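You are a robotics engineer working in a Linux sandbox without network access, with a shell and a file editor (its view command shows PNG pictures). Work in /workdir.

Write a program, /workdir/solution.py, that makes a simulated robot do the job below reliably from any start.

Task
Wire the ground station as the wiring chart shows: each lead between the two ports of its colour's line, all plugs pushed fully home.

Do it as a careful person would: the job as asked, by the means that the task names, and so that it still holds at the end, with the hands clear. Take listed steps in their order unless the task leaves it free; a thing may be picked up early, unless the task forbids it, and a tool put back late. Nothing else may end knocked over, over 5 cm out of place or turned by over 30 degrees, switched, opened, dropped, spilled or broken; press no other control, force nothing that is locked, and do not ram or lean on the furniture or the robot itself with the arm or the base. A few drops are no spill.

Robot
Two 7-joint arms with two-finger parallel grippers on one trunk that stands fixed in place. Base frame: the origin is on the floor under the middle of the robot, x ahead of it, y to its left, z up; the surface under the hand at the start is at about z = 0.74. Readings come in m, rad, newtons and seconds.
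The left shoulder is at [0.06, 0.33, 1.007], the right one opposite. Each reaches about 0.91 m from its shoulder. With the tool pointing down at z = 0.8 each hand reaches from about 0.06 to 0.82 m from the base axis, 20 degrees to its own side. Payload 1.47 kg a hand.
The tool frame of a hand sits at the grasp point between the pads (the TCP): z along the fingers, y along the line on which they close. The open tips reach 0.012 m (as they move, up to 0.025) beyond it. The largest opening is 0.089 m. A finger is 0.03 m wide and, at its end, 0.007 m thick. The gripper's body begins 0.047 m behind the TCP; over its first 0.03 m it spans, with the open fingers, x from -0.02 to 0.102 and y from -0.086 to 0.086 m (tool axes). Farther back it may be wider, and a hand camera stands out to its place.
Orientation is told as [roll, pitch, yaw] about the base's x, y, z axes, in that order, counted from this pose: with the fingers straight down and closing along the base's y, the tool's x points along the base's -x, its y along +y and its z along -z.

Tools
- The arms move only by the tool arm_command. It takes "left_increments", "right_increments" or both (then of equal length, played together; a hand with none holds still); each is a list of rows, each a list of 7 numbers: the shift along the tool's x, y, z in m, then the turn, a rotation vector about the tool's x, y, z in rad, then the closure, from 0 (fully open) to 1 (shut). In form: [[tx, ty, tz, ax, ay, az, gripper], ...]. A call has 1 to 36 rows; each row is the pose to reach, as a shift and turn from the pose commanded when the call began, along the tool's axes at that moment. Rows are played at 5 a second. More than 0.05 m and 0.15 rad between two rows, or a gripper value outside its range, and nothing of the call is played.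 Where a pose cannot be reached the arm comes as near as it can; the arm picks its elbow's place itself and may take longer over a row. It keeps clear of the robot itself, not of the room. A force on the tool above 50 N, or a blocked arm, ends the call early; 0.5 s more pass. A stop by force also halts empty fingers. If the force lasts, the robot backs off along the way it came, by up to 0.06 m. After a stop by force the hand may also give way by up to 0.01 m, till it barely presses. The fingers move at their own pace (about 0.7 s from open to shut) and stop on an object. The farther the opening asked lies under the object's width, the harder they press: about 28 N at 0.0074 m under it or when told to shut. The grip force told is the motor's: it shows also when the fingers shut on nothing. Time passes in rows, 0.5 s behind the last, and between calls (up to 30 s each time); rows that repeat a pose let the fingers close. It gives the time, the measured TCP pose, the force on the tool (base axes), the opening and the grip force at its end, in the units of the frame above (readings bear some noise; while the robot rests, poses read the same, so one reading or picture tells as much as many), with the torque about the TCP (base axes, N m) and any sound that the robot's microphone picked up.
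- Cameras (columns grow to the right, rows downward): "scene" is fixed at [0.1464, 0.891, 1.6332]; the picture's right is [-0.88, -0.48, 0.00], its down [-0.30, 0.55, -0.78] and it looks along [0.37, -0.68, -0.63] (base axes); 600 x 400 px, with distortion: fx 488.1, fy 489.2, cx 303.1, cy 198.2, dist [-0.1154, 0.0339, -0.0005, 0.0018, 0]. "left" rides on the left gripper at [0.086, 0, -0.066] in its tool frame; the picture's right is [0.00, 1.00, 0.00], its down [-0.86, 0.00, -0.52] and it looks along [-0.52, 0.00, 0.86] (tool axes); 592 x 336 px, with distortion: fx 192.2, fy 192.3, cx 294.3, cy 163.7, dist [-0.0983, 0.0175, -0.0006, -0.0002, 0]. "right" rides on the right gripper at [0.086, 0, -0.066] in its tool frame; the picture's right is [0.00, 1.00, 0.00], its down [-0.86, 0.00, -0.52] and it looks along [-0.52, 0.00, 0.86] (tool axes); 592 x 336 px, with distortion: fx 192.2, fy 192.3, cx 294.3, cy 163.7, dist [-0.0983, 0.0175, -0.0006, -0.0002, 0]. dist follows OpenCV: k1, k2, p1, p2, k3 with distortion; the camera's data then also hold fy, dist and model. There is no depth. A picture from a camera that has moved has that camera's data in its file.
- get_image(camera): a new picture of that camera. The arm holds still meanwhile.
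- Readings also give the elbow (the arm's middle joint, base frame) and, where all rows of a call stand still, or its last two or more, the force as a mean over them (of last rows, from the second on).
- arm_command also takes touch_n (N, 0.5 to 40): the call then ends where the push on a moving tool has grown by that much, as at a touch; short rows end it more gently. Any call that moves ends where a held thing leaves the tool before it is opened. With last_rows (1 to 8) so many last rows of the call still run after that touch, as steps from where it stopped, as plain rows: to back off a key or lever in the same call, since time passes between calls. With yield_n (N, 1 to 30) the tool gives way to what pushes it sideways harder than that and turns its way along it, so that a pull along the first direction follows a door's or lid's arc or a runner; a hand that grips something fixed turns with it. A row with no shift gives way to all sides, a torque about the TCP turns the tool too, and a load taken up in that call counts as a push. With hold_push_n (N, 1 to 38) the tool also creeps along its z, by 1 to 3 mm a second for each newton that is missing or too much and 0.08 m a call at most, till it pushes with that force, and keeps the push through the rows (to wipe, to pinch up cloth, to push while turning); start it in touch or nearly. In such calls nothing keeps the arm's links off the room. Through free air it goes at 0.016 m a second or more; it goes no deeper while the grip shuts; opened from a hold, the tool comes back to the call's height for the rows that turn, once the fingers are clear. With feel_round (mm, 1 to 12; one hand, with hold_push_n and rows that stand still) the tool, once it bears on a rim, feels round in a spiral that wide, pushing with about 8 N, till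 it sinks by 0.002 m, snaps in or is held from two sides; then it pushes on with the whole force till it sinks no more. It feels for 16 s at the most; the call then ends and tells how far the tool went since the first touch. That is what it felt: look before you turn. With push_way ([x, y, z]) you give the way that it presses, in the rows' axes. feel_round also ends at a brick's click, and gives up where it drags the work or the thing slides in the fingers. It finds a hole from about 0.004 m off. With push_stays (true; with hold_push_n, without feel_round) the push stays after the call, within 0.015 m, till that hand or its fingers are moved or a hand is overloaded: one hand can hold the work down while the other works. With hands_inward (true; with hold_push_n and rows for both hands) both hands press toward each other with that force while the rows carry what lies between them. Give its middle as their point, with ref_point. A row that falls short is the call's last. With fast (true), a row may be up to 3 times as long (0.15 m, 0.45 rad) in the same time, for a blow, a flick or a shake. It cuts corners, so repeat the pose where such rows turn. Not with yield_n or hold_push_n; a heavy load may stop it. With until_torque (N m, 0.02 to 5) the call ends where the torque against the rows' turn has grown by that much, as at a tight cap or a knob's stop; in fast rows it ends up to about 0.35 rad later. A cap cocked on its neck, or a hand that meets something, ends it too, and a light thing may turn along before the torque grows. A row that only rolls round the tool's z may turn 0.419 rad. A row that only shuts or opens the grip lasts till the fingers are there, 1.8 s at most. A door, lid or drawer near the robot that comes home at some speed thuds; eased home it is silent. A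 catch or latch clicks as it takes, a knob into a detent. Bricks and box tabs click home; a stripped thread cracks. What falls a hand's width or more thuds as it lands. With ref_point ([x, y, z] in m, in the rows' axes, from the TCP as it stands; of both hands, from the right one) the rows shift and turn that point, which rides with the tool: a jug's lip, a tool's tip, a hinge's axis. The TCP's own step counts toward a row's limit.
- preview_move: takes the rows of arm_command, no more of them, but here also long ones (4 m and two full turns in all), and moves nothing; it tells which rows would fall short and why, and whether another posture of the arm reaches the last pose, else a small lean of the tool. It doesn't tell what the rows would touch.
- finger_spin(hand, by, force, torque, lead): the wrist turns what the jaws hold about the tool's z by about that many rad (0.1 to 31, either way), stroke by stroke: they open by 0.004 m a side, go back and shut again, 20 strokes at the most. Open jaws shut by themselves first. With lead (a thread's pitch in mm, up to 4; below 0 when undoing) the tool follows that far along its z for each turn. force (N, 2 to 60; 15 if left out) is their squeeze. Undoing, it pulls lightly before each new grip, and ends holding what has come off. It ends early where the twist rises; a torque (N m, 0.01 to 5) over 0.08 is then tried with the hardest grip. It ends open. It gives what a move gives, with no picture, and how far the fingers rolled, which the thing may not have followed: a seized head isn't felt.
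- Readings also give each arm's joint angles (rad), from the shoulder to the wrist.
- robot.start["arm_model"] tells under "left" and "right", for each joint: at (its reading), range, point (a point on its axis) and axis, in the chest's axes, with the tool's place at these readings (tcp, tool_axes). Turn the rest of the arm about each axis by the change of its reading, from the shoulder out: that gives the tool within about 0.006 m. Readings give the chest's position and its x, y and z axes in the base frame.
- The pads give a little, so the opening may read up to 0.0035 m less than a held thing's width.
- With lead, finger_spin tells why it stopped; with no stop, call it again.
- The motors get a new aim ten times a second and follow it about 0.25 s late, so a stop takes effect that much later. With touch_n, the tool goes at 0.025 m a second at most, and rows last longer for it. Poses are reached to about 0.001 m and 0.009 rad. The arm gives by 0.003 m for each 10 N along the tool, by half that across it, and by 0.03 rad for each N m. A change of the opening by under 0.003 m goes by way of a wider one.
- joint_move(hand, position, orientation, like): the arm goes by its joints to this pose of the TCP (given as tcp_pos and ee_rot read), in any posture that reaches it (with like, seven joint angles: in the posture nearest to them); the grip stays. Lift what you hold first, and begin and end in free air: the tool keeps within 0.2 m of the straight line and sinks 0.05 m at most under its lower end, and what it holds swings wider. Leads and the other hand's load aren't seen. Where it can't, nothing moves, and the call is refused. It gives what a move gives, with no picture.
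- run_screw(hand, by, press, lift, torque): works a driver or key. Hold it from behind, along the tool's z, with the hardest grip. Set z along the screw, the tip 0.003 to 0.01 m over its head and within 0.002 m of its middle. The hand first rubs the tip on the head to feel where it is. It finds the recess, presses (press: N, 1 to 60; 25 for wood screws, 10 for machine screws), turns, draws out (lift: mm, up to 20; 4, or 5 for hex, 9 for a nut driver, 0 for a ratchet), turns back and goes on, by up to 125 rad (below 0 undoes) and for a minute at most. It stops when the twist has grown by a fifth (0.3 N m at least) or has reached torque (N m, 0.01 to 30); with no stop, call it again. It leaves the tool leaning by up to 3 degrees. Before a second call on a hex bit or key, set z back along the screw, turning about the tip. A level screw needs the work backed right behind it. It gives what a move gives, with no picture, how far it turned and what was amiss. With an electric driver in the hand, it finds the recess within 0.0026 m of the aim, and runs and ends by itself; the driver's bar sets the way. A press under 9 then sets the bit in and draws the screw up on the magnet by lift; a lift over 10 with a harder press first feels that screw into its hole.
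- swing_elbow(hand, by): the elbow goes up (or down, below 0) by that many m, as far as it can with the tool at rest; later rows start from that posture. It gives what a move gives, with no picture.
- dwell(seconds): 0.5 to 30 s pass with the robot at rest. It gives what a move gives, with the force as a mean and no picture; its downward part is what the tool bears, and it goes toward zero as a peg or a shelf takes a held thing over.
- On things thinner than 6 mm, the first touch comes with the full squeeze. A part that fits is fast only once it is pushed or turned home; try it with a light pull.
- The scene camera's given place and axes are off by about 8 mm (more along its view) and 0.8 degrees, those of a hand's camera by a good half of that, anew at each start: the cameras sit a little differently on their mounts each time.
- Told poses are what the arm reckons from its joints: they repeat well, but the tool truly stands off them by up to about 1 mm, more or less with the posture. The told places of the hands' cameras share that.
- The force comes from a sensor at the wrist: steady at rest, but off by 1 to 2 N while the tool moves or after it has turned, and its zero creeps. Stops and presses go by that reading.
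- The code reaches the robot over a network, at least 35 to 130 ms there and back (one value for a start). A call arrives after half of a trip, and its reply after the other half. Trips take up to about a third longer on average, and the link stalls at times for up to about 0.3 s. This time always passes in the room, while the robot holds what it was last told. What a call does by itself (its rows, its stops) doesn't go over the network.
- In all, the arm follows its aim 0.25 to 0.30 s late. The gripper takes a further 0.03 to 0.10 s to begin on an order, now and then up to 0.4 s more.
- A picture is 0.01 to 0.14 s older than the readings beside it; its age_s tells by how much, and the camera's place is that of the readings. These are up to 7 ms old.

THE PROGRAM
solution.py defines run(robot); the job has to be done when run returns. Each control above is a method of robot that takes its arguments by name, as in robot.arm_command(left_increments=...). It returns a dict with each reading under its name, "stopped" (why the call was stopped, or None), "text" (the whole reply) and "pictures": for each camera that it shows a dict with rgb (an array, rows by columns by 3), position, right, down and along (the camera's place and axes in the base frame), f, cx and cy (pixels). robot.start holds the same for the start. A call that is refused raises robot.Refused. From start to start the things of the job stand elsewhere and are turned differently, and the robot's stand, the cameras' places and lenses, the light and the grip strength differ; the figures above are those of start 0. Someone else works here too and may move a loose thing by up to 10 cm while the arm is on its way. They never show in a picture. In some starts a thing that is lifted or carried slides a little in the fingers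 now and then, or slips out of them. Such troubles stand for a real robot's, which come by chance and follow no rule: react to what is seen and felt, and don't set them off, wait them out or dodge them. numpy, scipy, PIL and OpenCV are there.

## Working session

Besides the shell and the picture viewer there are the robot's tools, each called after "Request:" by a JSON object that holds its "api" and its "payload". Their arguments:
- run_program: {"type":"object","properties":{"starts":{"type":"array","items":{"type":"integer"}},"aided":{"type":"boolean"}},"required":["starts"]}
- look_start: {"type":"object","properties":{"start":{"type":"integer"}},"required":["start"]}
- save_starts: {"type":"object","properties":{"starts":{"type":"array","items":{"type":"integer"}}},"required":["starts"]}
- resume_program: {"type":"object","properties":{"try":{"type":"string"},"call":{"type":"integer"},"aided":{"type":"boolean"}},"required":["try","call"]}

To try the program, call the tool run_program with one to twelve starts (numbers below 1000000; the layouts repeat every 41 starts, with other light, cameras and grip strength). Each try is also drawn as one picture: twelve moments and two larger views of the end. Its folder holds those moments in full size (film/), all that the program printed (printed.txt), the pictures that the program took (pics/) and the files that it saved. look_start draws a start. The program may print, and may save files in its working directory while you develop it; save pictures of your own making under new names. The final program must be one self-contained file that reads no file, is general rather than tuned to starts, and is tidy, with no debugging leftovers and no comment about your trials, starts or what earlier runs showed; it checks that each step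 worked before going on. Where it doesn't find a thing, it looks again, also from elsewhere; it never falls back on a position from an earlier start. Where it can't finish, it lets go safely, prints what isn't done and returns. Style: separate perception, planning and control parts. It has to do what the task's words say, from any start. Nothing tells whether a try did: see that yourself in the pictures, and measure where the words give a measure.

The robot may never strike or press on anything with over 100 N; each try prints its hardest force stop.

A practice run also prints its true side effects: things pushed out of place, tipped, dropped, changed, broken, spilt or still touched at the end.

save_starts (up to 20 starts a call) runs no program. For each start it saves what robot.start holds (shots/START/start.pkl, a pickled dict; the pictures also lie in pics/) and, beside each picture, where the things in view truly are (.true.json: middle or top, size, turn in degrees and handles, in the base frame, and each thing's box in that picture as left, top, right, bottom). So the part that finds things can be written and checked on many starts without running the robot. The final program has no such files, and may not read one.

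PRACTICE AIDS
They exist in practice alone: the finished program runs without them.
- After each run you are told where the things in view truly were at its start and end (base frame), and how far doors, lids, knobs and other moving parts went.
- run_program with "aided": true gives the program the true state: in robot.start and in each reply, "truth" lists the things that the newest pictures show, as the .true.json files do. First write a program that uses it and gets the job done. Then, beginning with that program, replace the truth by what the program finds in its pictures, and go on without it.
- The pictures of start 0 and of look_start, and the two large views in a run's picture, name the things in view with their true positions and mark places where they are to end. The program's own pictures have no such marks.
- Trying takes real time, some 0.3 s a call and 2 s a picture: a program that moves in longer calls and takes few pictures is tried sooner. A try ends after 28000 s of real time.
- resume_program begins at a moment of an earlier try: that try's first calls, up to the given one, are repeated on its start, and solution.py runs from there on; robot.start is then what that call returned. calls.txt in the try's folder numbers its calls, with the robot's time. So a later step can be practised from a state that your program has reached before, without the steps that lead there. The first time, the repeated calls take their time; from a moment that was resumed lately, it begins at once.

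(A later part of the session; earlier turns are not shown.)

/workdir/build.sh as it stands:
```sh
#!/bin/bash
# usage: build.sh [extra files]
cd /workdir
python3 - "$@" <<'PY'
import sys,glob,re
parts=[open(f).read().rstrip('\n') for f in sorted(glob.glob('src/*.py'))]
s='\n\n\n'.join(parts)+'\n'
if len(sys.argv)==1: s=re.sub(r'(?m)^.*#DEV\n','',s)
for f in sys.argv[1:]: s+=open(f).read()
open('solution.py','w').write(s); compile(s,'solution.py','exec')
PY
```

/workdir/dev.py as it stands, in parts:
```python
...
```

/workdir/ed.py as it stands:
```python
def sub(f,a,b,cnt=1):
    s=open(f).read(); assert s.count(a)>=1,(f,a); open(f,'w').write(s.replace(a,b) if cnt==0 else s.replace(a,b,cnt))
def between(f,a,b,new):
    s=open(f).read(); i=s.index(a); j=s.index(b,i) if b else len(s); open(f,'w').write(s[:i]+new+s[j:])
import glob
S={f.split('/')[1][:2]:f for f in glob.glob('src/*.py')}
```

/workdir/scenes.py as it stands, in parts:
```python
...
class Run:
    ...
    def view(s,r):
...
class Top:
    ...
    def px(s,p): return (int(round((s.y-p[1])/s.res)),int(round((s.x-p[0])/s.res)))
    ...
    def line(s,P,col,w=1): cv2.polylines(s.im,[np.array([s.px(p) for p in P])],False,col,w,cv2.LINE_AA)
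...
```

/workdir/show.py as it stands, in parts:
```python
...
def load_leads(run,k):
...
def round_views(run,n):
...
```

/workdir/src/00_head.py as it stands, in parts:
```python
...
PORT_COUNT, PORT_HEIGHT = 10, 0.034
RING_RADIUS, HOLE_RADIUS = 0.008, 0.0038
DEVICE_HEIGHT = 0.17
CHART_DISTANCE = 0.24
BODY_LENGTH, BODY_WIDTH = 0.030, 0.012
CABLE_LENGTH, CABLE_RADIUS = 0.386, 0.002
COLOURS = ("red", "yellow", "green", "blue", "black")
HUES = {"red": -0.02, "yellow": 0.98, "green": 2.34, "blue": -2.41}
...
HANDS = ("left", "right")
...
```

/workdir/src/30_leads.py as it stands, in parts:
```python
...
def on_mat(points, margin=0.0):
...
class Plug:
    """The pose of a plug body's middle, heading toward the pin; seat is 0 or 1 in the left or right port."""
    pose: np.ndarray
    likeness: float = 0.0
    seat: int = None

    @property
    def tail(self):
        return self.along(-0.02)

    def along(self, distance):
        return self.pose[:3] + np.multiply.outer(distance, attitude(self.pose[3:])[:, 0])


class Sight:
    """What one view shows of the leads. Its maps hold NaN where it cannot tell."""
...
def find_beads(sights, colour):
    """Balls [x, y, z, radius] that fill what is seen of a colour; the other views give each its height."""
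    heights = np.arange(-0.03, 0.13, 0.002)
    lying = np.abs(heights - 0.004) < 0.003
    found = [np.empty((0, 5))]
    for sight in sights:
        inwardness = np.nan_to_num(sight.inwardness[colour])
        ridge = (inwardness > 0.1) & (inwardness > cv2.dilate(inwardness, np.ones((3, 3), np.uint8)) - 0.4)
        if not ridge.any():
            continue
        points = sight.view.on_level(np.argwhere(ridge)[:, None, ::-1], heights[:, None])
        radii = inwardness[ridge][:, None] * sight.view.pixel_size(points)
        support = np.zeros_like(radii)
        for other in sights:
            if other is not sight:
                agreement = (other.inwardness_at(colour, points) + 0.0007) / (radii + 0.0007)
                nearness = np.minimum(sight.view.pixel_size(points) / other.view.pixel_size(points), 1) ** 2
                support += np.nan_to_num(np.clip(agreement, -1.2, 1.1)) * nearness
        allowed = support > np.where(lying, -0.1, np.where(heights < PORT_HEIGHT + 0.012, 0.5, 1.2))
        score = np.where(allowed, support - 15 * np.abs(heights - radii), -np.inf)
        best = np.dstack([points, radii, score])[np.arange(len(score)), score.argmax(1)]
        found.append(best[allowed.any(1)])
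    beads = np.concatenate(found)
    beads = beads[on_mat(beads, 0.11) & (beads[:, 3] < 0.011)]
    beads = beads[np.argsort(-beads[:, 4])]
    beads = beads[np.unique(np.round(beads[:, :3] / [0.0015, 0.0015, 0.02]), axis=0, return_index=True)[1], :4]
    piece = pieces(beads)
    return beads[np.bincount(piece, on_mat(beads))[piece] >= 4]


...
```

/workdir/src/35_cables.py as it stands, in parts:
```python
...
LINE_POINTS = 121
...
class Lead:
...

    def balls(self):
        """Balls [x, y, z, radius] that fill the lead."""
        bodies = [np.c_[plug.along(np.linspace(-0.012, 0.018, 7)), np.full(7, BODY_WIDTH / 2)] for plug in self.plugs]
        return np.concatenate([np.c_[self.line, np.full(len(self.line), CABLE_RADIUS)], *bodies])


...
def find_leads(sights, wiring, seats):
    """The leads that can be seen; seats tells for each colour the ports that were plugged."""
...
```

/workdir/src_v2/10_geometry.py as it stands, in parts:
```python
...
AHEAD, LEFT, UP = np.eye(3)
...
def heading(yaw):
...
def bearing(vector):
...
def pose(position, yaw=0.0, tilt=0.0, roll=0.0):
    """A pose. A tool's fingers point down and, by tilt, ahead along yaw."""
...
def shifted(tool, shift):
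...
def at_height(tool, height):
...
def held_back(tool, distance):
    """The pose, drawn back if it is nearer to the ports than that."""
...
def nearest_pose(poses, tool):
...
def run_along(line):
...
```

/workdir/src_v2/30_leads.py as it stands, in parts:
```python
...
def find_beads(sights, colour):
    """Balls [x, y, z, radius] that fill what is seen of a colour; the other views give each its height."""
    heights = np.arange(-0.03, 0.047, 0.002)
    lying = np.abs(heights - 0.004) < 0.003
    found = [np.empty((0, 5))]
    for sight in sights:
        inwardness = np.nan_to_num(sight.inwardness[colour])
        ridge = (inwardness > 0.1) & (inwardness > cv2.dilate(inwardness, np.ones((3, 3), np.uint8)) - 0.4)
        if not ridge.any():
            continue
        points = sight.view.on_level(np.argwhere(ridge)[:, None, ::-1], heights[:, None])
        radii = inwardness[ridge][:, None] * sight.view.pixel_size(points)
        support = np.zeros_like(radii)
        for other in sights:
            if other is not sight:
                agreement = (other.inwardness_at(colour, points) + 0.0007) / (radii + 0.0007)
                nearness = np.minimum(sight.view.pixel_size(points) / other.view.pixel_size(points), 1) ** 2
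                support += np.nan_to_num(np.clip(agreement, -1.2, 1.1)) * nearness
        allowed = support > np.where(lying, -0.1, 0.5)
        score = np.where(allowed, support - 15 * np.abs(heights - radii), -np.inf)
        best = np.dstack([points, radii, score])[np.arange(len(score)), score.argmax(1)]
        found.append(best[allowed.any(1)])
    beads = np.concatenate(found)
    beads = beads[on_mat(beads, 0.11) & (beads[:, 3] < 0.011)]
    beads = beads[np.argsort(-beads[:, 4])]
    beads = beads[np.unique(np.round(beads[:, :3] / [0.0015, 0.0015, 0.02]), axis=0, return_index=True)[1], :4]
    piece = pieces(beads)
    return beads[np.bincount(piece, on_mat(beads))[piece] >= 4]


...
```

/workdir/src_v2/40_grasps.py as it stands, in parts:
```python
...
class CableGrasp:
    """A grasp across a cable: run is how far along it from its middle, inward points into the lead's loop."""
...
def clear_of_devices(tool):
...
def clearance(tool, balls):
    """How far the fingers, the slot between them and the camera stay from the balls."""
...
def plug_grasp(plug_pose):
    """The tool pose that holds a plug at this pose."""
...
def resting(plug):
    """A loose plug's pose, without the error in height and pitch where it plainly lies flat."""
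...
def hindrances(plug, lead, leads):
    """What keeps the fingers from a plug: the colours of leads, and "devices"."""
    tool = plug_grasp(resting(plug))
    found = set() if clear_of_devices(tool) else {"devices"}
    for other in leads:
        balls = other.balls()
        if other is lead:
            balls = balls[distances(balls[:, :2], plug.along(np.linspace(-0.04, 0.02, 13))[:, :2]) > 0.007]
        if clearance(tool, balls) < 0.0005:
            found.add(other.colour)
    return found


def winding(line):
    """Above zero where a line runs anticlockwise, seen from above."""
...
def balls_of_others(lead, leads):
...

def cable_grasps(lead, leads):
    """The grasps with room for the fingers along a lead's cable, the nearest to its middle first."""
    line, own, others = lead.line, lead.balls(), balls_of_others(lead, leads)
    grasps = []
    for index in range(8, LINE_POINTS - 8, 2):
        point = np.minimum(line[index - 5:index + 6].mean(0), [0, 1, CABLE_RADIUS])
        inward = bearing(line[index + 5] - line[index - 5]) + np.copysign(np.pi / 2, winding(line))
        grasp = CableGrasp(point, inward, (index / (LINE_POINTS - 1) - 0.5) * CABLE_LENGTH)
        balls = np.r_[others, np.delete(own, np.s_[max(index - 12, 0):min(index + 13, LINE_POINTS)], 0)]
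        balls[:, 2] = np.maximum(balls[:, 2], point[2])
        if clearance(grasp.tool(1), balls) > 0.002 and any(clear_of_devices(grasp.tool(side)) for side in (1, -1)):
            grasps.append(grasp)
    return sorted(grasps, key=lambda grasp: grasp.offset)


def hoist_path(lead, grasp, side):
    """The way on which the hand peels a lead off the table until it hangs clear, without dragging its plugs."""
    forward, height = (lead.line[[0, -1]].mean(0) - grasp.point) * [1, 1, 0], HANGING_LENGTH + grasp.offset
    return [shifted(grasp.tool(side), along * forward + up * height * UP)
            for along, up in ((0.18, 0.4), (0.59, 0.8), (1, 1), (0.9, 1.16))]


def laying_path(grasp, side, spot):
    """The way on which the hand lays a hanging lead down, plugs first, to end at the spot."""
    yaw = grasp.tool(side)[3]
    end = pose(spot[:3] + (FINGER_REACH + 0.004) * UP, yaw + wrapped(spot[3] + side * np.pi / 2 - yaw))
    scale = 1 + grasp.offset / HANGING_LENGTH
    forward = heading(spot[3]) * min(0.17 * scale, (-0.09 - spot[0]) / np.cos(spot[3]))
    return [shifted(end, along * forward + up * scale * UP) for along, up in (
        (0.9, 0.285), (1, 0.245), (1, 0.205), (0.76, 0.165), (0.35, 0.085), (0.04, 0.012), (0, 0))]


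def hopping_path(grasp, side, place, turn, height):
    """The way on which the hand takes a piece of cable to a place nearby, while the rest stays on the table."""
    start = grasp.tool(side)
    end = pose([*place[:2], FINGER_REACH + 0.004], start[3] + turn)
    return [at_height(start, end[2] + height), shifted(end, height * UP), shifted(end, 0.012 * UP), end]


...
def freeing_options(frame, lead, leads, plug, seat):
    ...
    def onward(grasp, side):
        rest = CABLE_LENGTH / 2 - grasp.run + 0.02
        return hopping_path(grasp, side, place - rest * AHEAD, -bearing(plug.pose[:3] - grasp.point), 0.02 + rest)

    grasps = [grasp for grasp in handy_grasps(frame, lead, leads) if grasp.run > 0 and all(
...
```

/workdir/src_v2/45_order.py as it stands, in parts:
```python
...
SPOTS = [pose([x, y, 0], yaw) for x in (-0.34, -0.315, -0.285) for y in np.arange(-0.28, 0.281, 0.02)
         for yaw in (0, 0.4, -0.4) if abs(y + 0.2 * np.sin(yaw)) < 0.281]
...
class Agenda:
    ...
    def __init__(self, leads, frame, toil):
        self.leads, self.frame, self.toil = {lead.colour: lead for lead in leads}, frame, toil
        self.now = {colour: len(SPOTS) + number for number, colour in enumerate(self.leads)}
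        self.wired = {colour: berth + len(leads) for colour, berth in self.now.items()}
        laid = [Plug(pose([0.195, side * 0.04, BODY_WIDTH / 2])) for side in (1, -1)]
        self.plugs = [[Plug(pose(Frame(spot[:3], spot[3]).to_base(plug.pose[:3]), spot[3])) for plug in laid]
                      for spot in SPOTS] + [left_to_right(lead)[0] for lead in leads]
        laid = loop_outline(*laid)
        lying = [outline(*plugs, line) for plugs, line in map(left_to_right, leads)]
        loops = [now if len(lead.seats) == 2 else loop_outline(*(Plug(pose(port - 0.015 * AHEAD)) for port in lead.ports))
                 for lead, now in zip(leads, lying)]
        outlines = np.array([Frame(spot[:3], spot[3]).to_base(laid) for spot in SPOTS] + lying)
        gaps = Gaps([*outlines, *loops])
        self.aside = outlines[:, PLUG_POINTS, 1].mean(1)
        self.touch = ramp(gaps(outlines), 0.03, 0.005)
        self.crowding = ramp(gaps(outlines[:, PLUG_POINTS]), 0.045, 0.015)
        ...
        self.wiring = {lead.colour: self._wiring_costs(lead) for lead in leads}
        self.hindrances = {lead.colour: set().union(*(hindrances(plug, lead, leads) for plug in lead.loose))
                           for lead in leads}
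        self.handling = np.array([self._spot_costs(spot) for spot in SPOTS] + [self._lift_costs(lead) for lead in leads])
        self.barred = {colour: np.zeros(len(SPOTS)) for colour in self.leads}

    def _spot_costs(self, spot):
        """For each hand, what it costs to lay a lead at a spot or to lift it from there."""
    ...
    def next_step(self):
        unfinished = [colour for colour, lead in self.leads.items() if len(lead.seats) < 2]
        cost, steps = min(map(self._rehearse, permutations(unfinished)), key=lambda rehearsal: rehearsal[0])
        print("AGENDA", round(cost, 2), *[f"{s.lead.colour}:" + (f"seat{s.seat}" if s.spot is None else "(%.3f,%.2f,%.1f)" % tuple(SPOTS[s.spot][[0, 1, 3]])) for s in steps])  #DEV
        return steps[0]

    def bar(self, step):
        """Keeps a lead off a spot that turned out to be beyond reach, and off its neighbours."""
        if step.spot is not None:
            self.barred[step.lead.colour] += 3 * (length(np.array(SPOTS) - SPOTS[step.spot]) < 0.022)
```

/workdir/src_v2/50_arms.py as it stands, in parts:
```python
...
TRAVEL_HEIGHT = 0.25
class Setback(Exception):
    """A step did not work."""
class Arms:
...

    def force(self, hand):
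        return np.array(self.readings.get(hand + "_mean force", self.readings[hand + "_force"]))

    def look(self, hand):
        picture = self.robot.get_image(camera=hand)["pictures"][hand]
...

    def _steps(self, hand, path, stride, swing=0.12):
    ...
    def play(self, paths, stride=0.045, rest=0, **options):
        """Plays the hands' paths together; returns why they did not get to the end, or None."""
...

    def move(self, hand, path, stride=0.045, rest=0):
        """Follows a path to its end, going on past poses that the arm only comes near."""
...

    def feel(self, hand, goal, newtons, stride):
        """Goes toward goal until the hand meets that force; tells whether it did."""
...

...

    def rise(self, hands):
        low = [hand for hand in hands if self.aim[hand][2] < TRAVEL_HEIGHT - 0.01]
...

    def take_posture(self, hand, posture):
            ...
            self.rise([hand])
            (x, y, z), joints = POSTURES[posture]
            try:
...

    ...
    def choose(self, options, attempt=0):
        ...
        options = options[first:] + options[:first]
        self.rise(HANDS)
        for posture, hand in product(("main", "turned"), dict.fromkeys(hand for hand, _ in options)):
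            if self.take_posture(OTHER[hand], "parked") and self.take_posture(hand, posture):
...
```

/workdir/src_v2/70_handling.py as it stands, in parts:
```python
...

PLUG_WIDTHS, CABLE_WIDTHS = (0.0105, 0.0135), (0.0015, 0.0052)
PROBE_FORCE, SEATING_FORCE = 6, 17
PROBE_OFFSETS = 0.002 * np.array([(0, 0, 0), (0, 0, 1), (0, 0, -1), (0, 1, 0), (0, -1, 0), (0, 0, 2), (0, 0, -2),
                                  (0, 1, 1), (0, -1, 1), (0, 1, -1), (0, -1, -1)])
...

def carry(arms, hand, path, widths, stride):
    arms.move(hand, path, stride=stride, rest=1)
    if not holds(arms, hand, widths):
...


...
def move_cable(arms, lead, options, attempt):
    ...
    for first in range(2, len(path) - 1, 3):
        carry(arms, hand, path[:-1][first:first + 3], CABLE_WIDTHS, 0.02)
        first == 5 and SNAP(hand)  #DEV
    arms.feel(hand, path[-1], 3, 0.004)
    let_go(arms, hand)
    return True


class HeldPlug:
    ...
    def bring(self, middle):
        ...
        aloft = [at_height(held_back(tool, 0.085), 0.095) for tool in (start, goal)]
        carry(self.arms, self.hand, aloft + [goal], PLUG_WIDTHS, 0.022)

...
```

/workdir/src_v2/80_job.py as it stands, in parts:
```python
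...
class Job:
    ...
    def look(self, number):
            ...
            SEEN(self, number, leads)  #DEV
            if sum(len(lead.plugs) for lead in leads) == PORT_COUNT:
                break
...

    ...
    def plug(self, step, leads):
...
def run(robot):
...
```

```bash
cd /workdir && cat > t15.py <<'E'
"""beads of one colour: top and side views"""
from show import *
import io, contextlib
ims=[]
for a in sys.argv[1:]:
    d,k,c=a.split(':'); run=Run(d); n,toil,seats,old=load_leads(run,int(k)); rs=round_views(run,n)
    S=[Sight(run.view(r)) for r in rs]; B=find_beads(S,c)
    with contextlib.redirect_stdout(io.StringIO()): L=[l for l in find_leads(S,{l.colour:l.ports for l in old},seats) if l.colour==c][0]
    m=L.line.mean(0); T=Top(res=0.0008,x=(m[0]+0.13,m[0]-0.1299),y=(m[1]+0.16,m[1]-0.1599),views=[s.view for s in S])
    for b in B: cv2.circle(T.im,T.px(b),1,[int(x) for x in cv2.applyColorMap(np.uint8([[np.clip(b[2]/0.1*255,0,255)]]),cv2.COLORMAP_JET)[0,0]],-1)
    T.line(L.line,(255,255,255))
    for p in L.plugs: T.plug(p.pose,(255,0,255))
    row=[T.im]
    for ax in (1,0):
        im=np.full_like(T.im,230); px=lambda p:(int((m[ax]+0.16-p[ax])/0.0008),int(280-p[2]/0.0008))
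        for b in B: cv2.circle(im,px(b),1,(255,0,0),-1)
        cv2.polylines(im,[np.array([px(p) for p in L.line])],False,(0,0,255),1); cv2.line(im,(0,280),(500,280),(0,0,0)); row.append(im)
    ims.append(np.hstack(row))
cv2.imwrite('v/a.png',np.vstack(ims))
E
python3 t15.py 014_start12:21:blue 014_start8:13:blue 014_start16:21:black
```

```text
(no output)
```

View /workdir/v/a.png

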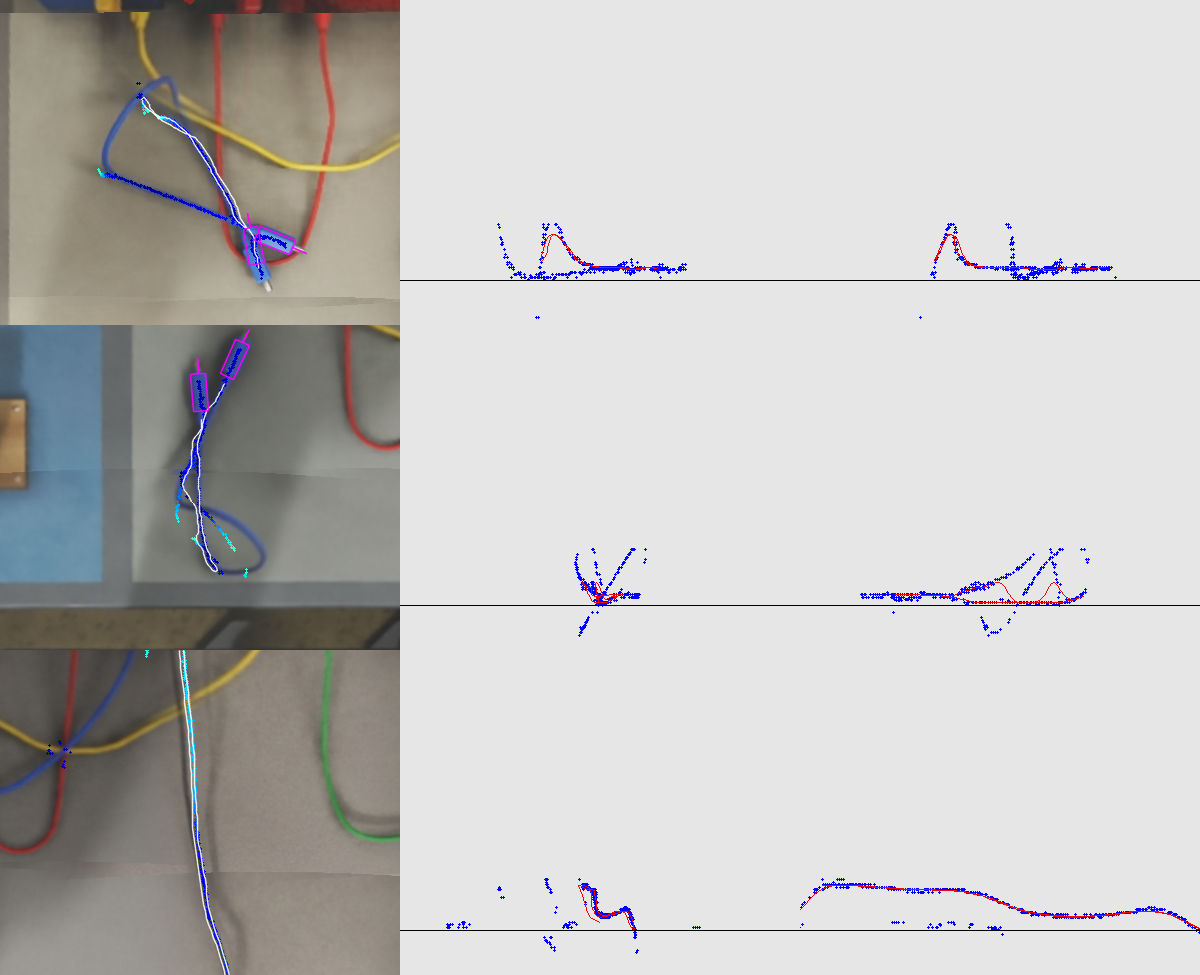

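```bash
cd /workdir && python3 - <<'E'
from ed import *
sub(S['30'],"allowed = support > np.where(lying, -0.1, np.where(heights < PORT_HEIGHT + 0.012, 0.5, 1.2))","allowed = support > np.where(lying, -0.1, 0.5)")
sub(S['30'],"np.arange(-0.03, 0.13, 0.002)","np.arange(-0.03, 0.09, 0.002)")
E
python3 t14.py 014 4 1; python3 t15.py 014_start12:21:blue 014_start8:13:blue 014_start43:13:black
```

```text
014_start10 5 blue 2 2 0.415 0.419 0.006 0.006 0.006 0.004 0
014_start10 9 black 2 2 0.395 0.405 0.037 0.045 0.025 0.010 0
014_start12 13 black 2 2 0.376 0.381 0.009 0.012 0.012 0.010 0
014_start12 17 blue 2 2 0.418 0.512 0.045 0.072 0.073 0.062 0
014_start12 21 blue 2 2 0.371 0.403 0.040 0.066 0.067 0.064 0
014_start12 21 black 2 2 0.374 0.444 0.010 0.059 0.012 0.050 0
014_start16 13 black 1 1 0.134 0.134 0.008 0.008 0.008 0.001 0
014_start16 17 black 1 1 0.085 0.085 0.008 0.008 0.008 0.001 0
014_start16 21 black 2 2 0.684 0.704 0.036 0.061 0.036 0.031 1
014_start43 9 yellow 2 2 0.426 0.424 0.010 0.010 0.010 0.003 0
014_start43 17 black 2 2 0.399 0.388 0.033 0.028 0.028 0.010 0
014_start7 1 black 2 2 0.459 0.459 0.020 0.020 0.029 0.004 0
014_start7 9 black 2 2 0.442 0.440 0.018 0.017 0.027 0.002 0
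014_start7 17 blue 2 2 0.316 0.315 0.039 0.038 0.038 0.002 2
014_start7 21 blue 2 2 0.315 0.314 0.038 0.038 0.038 0.001 2
014_start8 13 blue 2 2 0.411 0.458 0.044 0.064 0.068 0.048 0
340 3.4685096747734967
```

View /workdir/v/a.png

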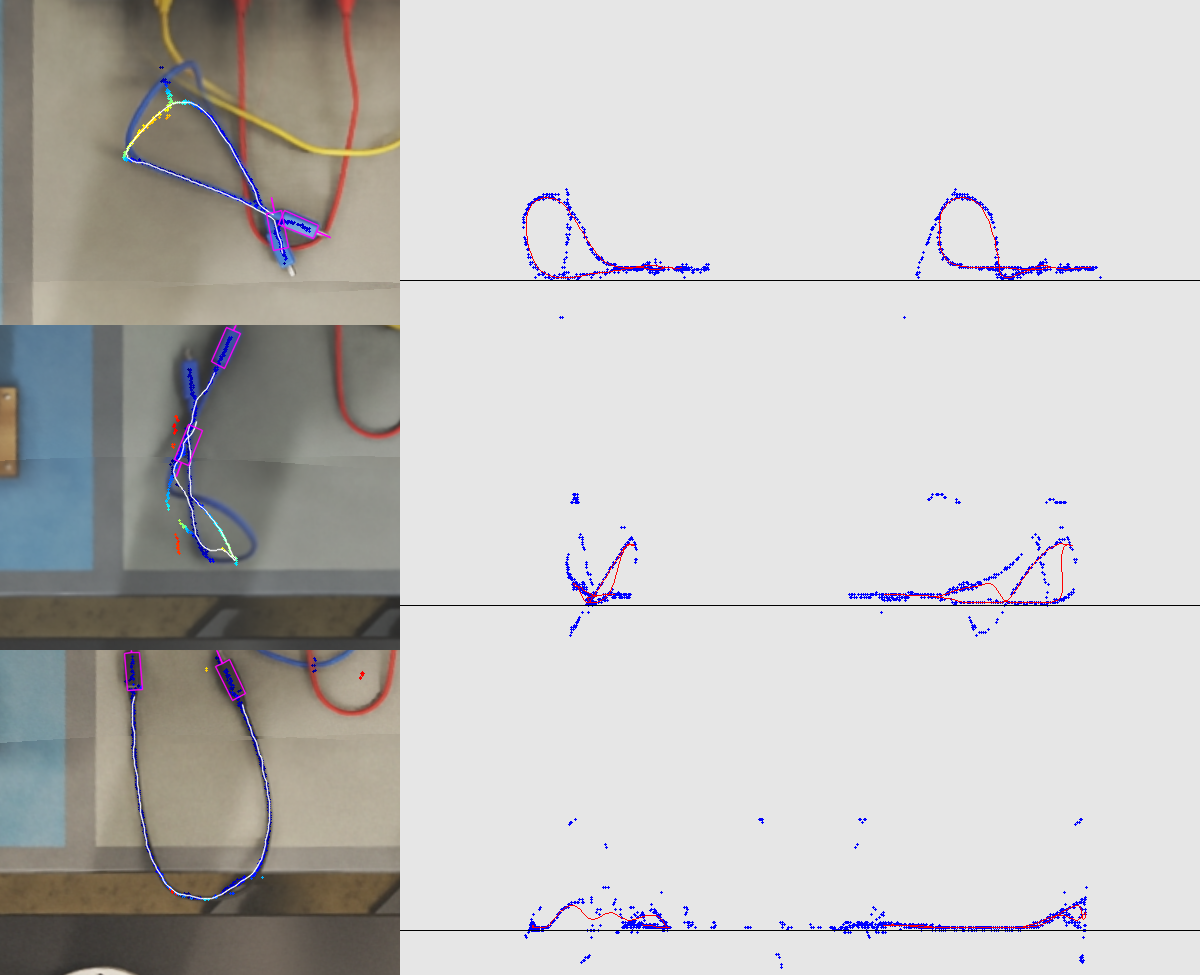

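```bash
cd /workdir && python3 - <<'E'
from ed import *
sub(S['30'],"heights = np.arange(-0.03, 0.09, 0.002)","heights = np.arange(-0.03, 0.09 if colour in HUES else 0.047, 0.002)")
sub(S['00'],"DEVICE_HEIGHT = 0.17\n","")
sub(S['35'],'''    def balls(self):''','''    @property
    def seen_whole(self):
        return len(self.plugs) == 2 and (not self.loose or abs(run_along(self.line)[-1] - CABLE_LENGTH) < 0.045)

    def balls(self):''')
# grasps
between(S['40'],"def cable_grasps(lead, leads):","def hoist_path",'''def cable_grasps(lead, leads):
    """The grasps with room for the fingers along a lead's cable, the nearest to its middle first."""
    line, own, others = lead.line, lead.balls(), balls_of_others(lead, leads)
    first, last = (8 if end < len(lead.plugs) else 18 for end in range(2))
    grasps = []
    for index in range(first, LINE_POINTS - last, 2):
        point = line[index - 5:index + 6].mean(0)
        lowest = CABLE_RADIUS if on_mat(point, 0.03) else min(point[2], CABLE_RADIUS)
        point[2] = max(point[2] - 0.008, lowest)
        inward = bearing(line[index + 5] - line[index - 5]) + np.copysign(np.pi / 2, winding(line))
        grasp = CableGrasp(point, inward, (index / (LINE_POINTS - 1) - 0.5) * CABLE_LENGTH)
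        balls = np.r_[others, np.delete(own, np.s_[max(index - 12, 0):min(index + 13, LINE_POINTS)], 0)]
        balls[:, 2] = np.maximum(balls[:, 2], CABLE_RADIUS) + 0.008
        if clearance(grasp.tool(1), balls) > 0.002 and any(clear_of_devices(grasp.tool(side)) for side in (1, -1)):
            grasps.append(grasp)
    return sorted(grasps, key=lambda grasp: grasp.offset)


''')
between(S['40'],"    forward = heading(spot[3]) * min(0.17","def hopping_path",'''    forward = heading(spot[3]) * min(0.215 * scale, (-0.085 - spot[0]) / np.cos(spot[3]))
    return [shifted(end, along * forward + up * scale * UP) for along, up in (
        (0.9, 0.285), (1, 0.245), (1, 0.215), (0.68, 0.17), (0.28, 0.1), (0.04, 0.012), (0, 0))]


''')
sub(S['40'],'''    """What keeps the fingers from a plug: the colours of leads, and "devices"."""
    tool = plug_grasp(resting(plug))
    found = set() if clear_of_devices(tool) else {"devices"}''','''    """What keeps the fingers from a plug: the colours of leads, and "place" if it is unseen or at the devices."""
    tool = plug_grasp(resting(plug))
    found = set() if plug.likeness and clear_of_devices(tool) else {"place"}''')
sub(S['40'],'''        rest = CABLE_LENGTH / 2 - grasp.run + 0.02
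        return hopping_path(grasp, side, place - rest * AHEAD, -bearing(plug.pose[:3] - grasp.point), 0.02 + rest)
''','''        rest, yaw = CABLE_LENGTH / 2 - grasp.run + 0.02, bearing(plug.pose[:3] - grasp.point)
        turn = np.clip(-yaw, -0.9, 0.9)
        return hopping_path(grasp, side, place - rest * heading(yaw + turn), turn, 0.02 + rest)
''')
# order
sub(S['45'],'''        self.hindrances = {lead.colour: set().union(*(hindrances(plug, lead, leads) for plug in lead.loose))
                           for lead in leads}
''','''        self.hindrances = {colour: set().union(*(hindrances(plug, lead, leads) for plug in self.plugs[self.now[colour]]))
                           for colour, lead in self.leads.items()}
''')
sub(S['45'],'''        self.barred = {colour: np.zeros(len(SPOTS)) for colour in self.leads}
''','''        self.barred = {colour: np.zeros(len(SPOTS)) for colour in self.leads}
        self.refusals = Counter()
''')
sub(S['45'],"key=lambda rehearsal: rehearsal[0])","\n                          key=lambda rehearsal: rehearsal[0] + self.refusals[rehearsal[1][0].lead.colour] ** 2 / 4)")
sub(S['45'],"permutations(unfinished)), \n","permutations(unfinished)),\n")
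sub(S['45'],'''        """Keeps a lead off a spot that turned out to be beyond reach, and off its neighbours."""
''','''        """Steers away from a step that turned out to be beyond reach."""
        self.refusals[step.lead.colour] += 1
''')
# arms
between(S['50'],"    def force(self, hand):","    def look(","")
between(S['50'],"    def move(self, hand","    def feel(",'''    def follow(self, hand, path, stride=0.045, rest=0):
        """Plays one hand's path, going on past poses that the arm only comes near."""
        for _ in range(4):
            steps = self._steps(hand, path, stride)
            trouble = self.play({hand: path}, stride, rest)
            if not trouble or self.readings["stopped"]:
                break
            path = steps[nearest_pose(steps, self.aim[hand]) + 2:] or steps[-1:]
        return trouble

    def move(self, hand, path, stride=0.045, rest=0):
        """Follows a path that has to be followed to its end."""
        trouble = self.follow(hand, path, stride, rest)
        if trouble:
            raise Setback(trouble)

''')
between(S['50'],"    def rise(self, hands):","            (x, y, z), joints",'''    def rise(self, hand):
        """Lifts a hand to where it can travel freely; tells whether it is that high."""
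        tool = self.aim[hand]
        if tool[2] < TRAVEL_HEIGHT - 0.01:
            self.follow(hand, [at_height(tool, max(tool[2], 0.1)), at_height(held_back(tool, 0.11), TRAVEL_HEIGHT)])
        return self.aim[hand][2] > TRAVEL_HEIGHT - 0.08

    def take_posture(self, hand, posture):
        """Brings an empty hand's arm into one of the postures; tells whether it could."""
        if self.posture[hand] != posture and self.rise(hand):
''')
sub(S['50'],"        self.rise(HANDS)\n","")
# handling
sub(S['70'],"(0.0015, 0.0052)","(0.0008, 0.0052)")
sub(S['70'],'''def carry(arms, hand, path, widths, stride):
    arms.move(hand, path, stride=stride, rest=1)''','''def carry(arms, hand, path, widths, rest):
    arms.move(hand, path, stride=0.02, rest=rest)''')
sub(S['70'],"CABLE_WIDTHS, 0.02)","CABLE_WIDTHS, 5)")
sub(S['70'],"PLUG_WIDTHS, 0.022)","PLUG_WIDTHS, 1)")
sub(S['70'],'''    arms.feel(hand, path[-1], 3, 0.004)
''','''    arms.feel(hand, path[-1], 3, 0.004)
    arms.move(hand, [shifted(path[-1], SPRING_ROOM * UP)], stride=0.01)
''')
sub(S['70'],"PROBE_FORCE, SEATING_FORCE = 6, 17\n","SPRING_ROOM = 0.02  # A bent cable that is let go this high cannot spring up past the pads.\nPROBE_FORCE, SEATING_FORCE = 6, 17\n")
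sub(S['80'],"if sum(len(lead.plugs) for lead in leads) == PORT_COUNT:","if sum(lead.seen_whole for lead in leads) == len(COLOURS):")
E
python3 t10.py; ./build.sh devwrap.py
```

```text
AGENDA 11.99 blue:(-0.315,0.12,0.0) green:(-0.285,-0.26,0.0) blue:seat1 black:(-0.340,0.22,0.0) red:seat0 yellow:(-0.340,-0.04,0.0) green:seat0 black:(-0.285,-0.22,0.0) yellow:seat1 black:seat1
shift 0
12 1.2666399478912354 [('right', array([-0.224 , -0.1494,  2.5988]), array([-0.2543, -0.1319,  2.5988])), ('right', array([-0.2204, -0.2202, -0.5092]), array([-0.2507, -0.2027, -0.5092]))]
AGENDA 9.54 blue:(-0.315,0.12,0.0) green:(-0.285,-0.26,0.0) blue:seat1 black:(-0.340,0.22,0.0) red:seat0 yellow:(-0.340,-0.04,0.0) green:seat0 black:(-0.285,-0.22,0.0) yellow:seat1 black:seat1
shift 12
12 1.2116584777832031 [('left', array([-0.2674,  0.1985, -0.1981]), array([-0.2426,  0.1738, -0.1981])), ('left', array([-0.2612,  0.1972, -0.1991]), array([-0.2364,  0.1724, -0.1991]))]
AGENDA 0.0 black:seat1
set()
12 0.7383935451507568 [('right', array([-0.1781, -0.0805, -0.4166]), array([-0.1715, -0.1689, -0.2462])), ('right', array([-0.1943, -0.0706, -0.6681]), array([-0.1908, -0.1689, -0.4199]))]
AGENDA 0.0 black:seat1
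{'black', 'place', 'green'}
3 0.7248599529266357 [('right', array([-0.0931, -0.0859,  0.7177]), array([-0.1179, -0.2247, -0.1823])), ('right', array([-0.1225, -0.089 , -0.0745]), array([-0.1854, -0.2153, -0.9745]))]
```

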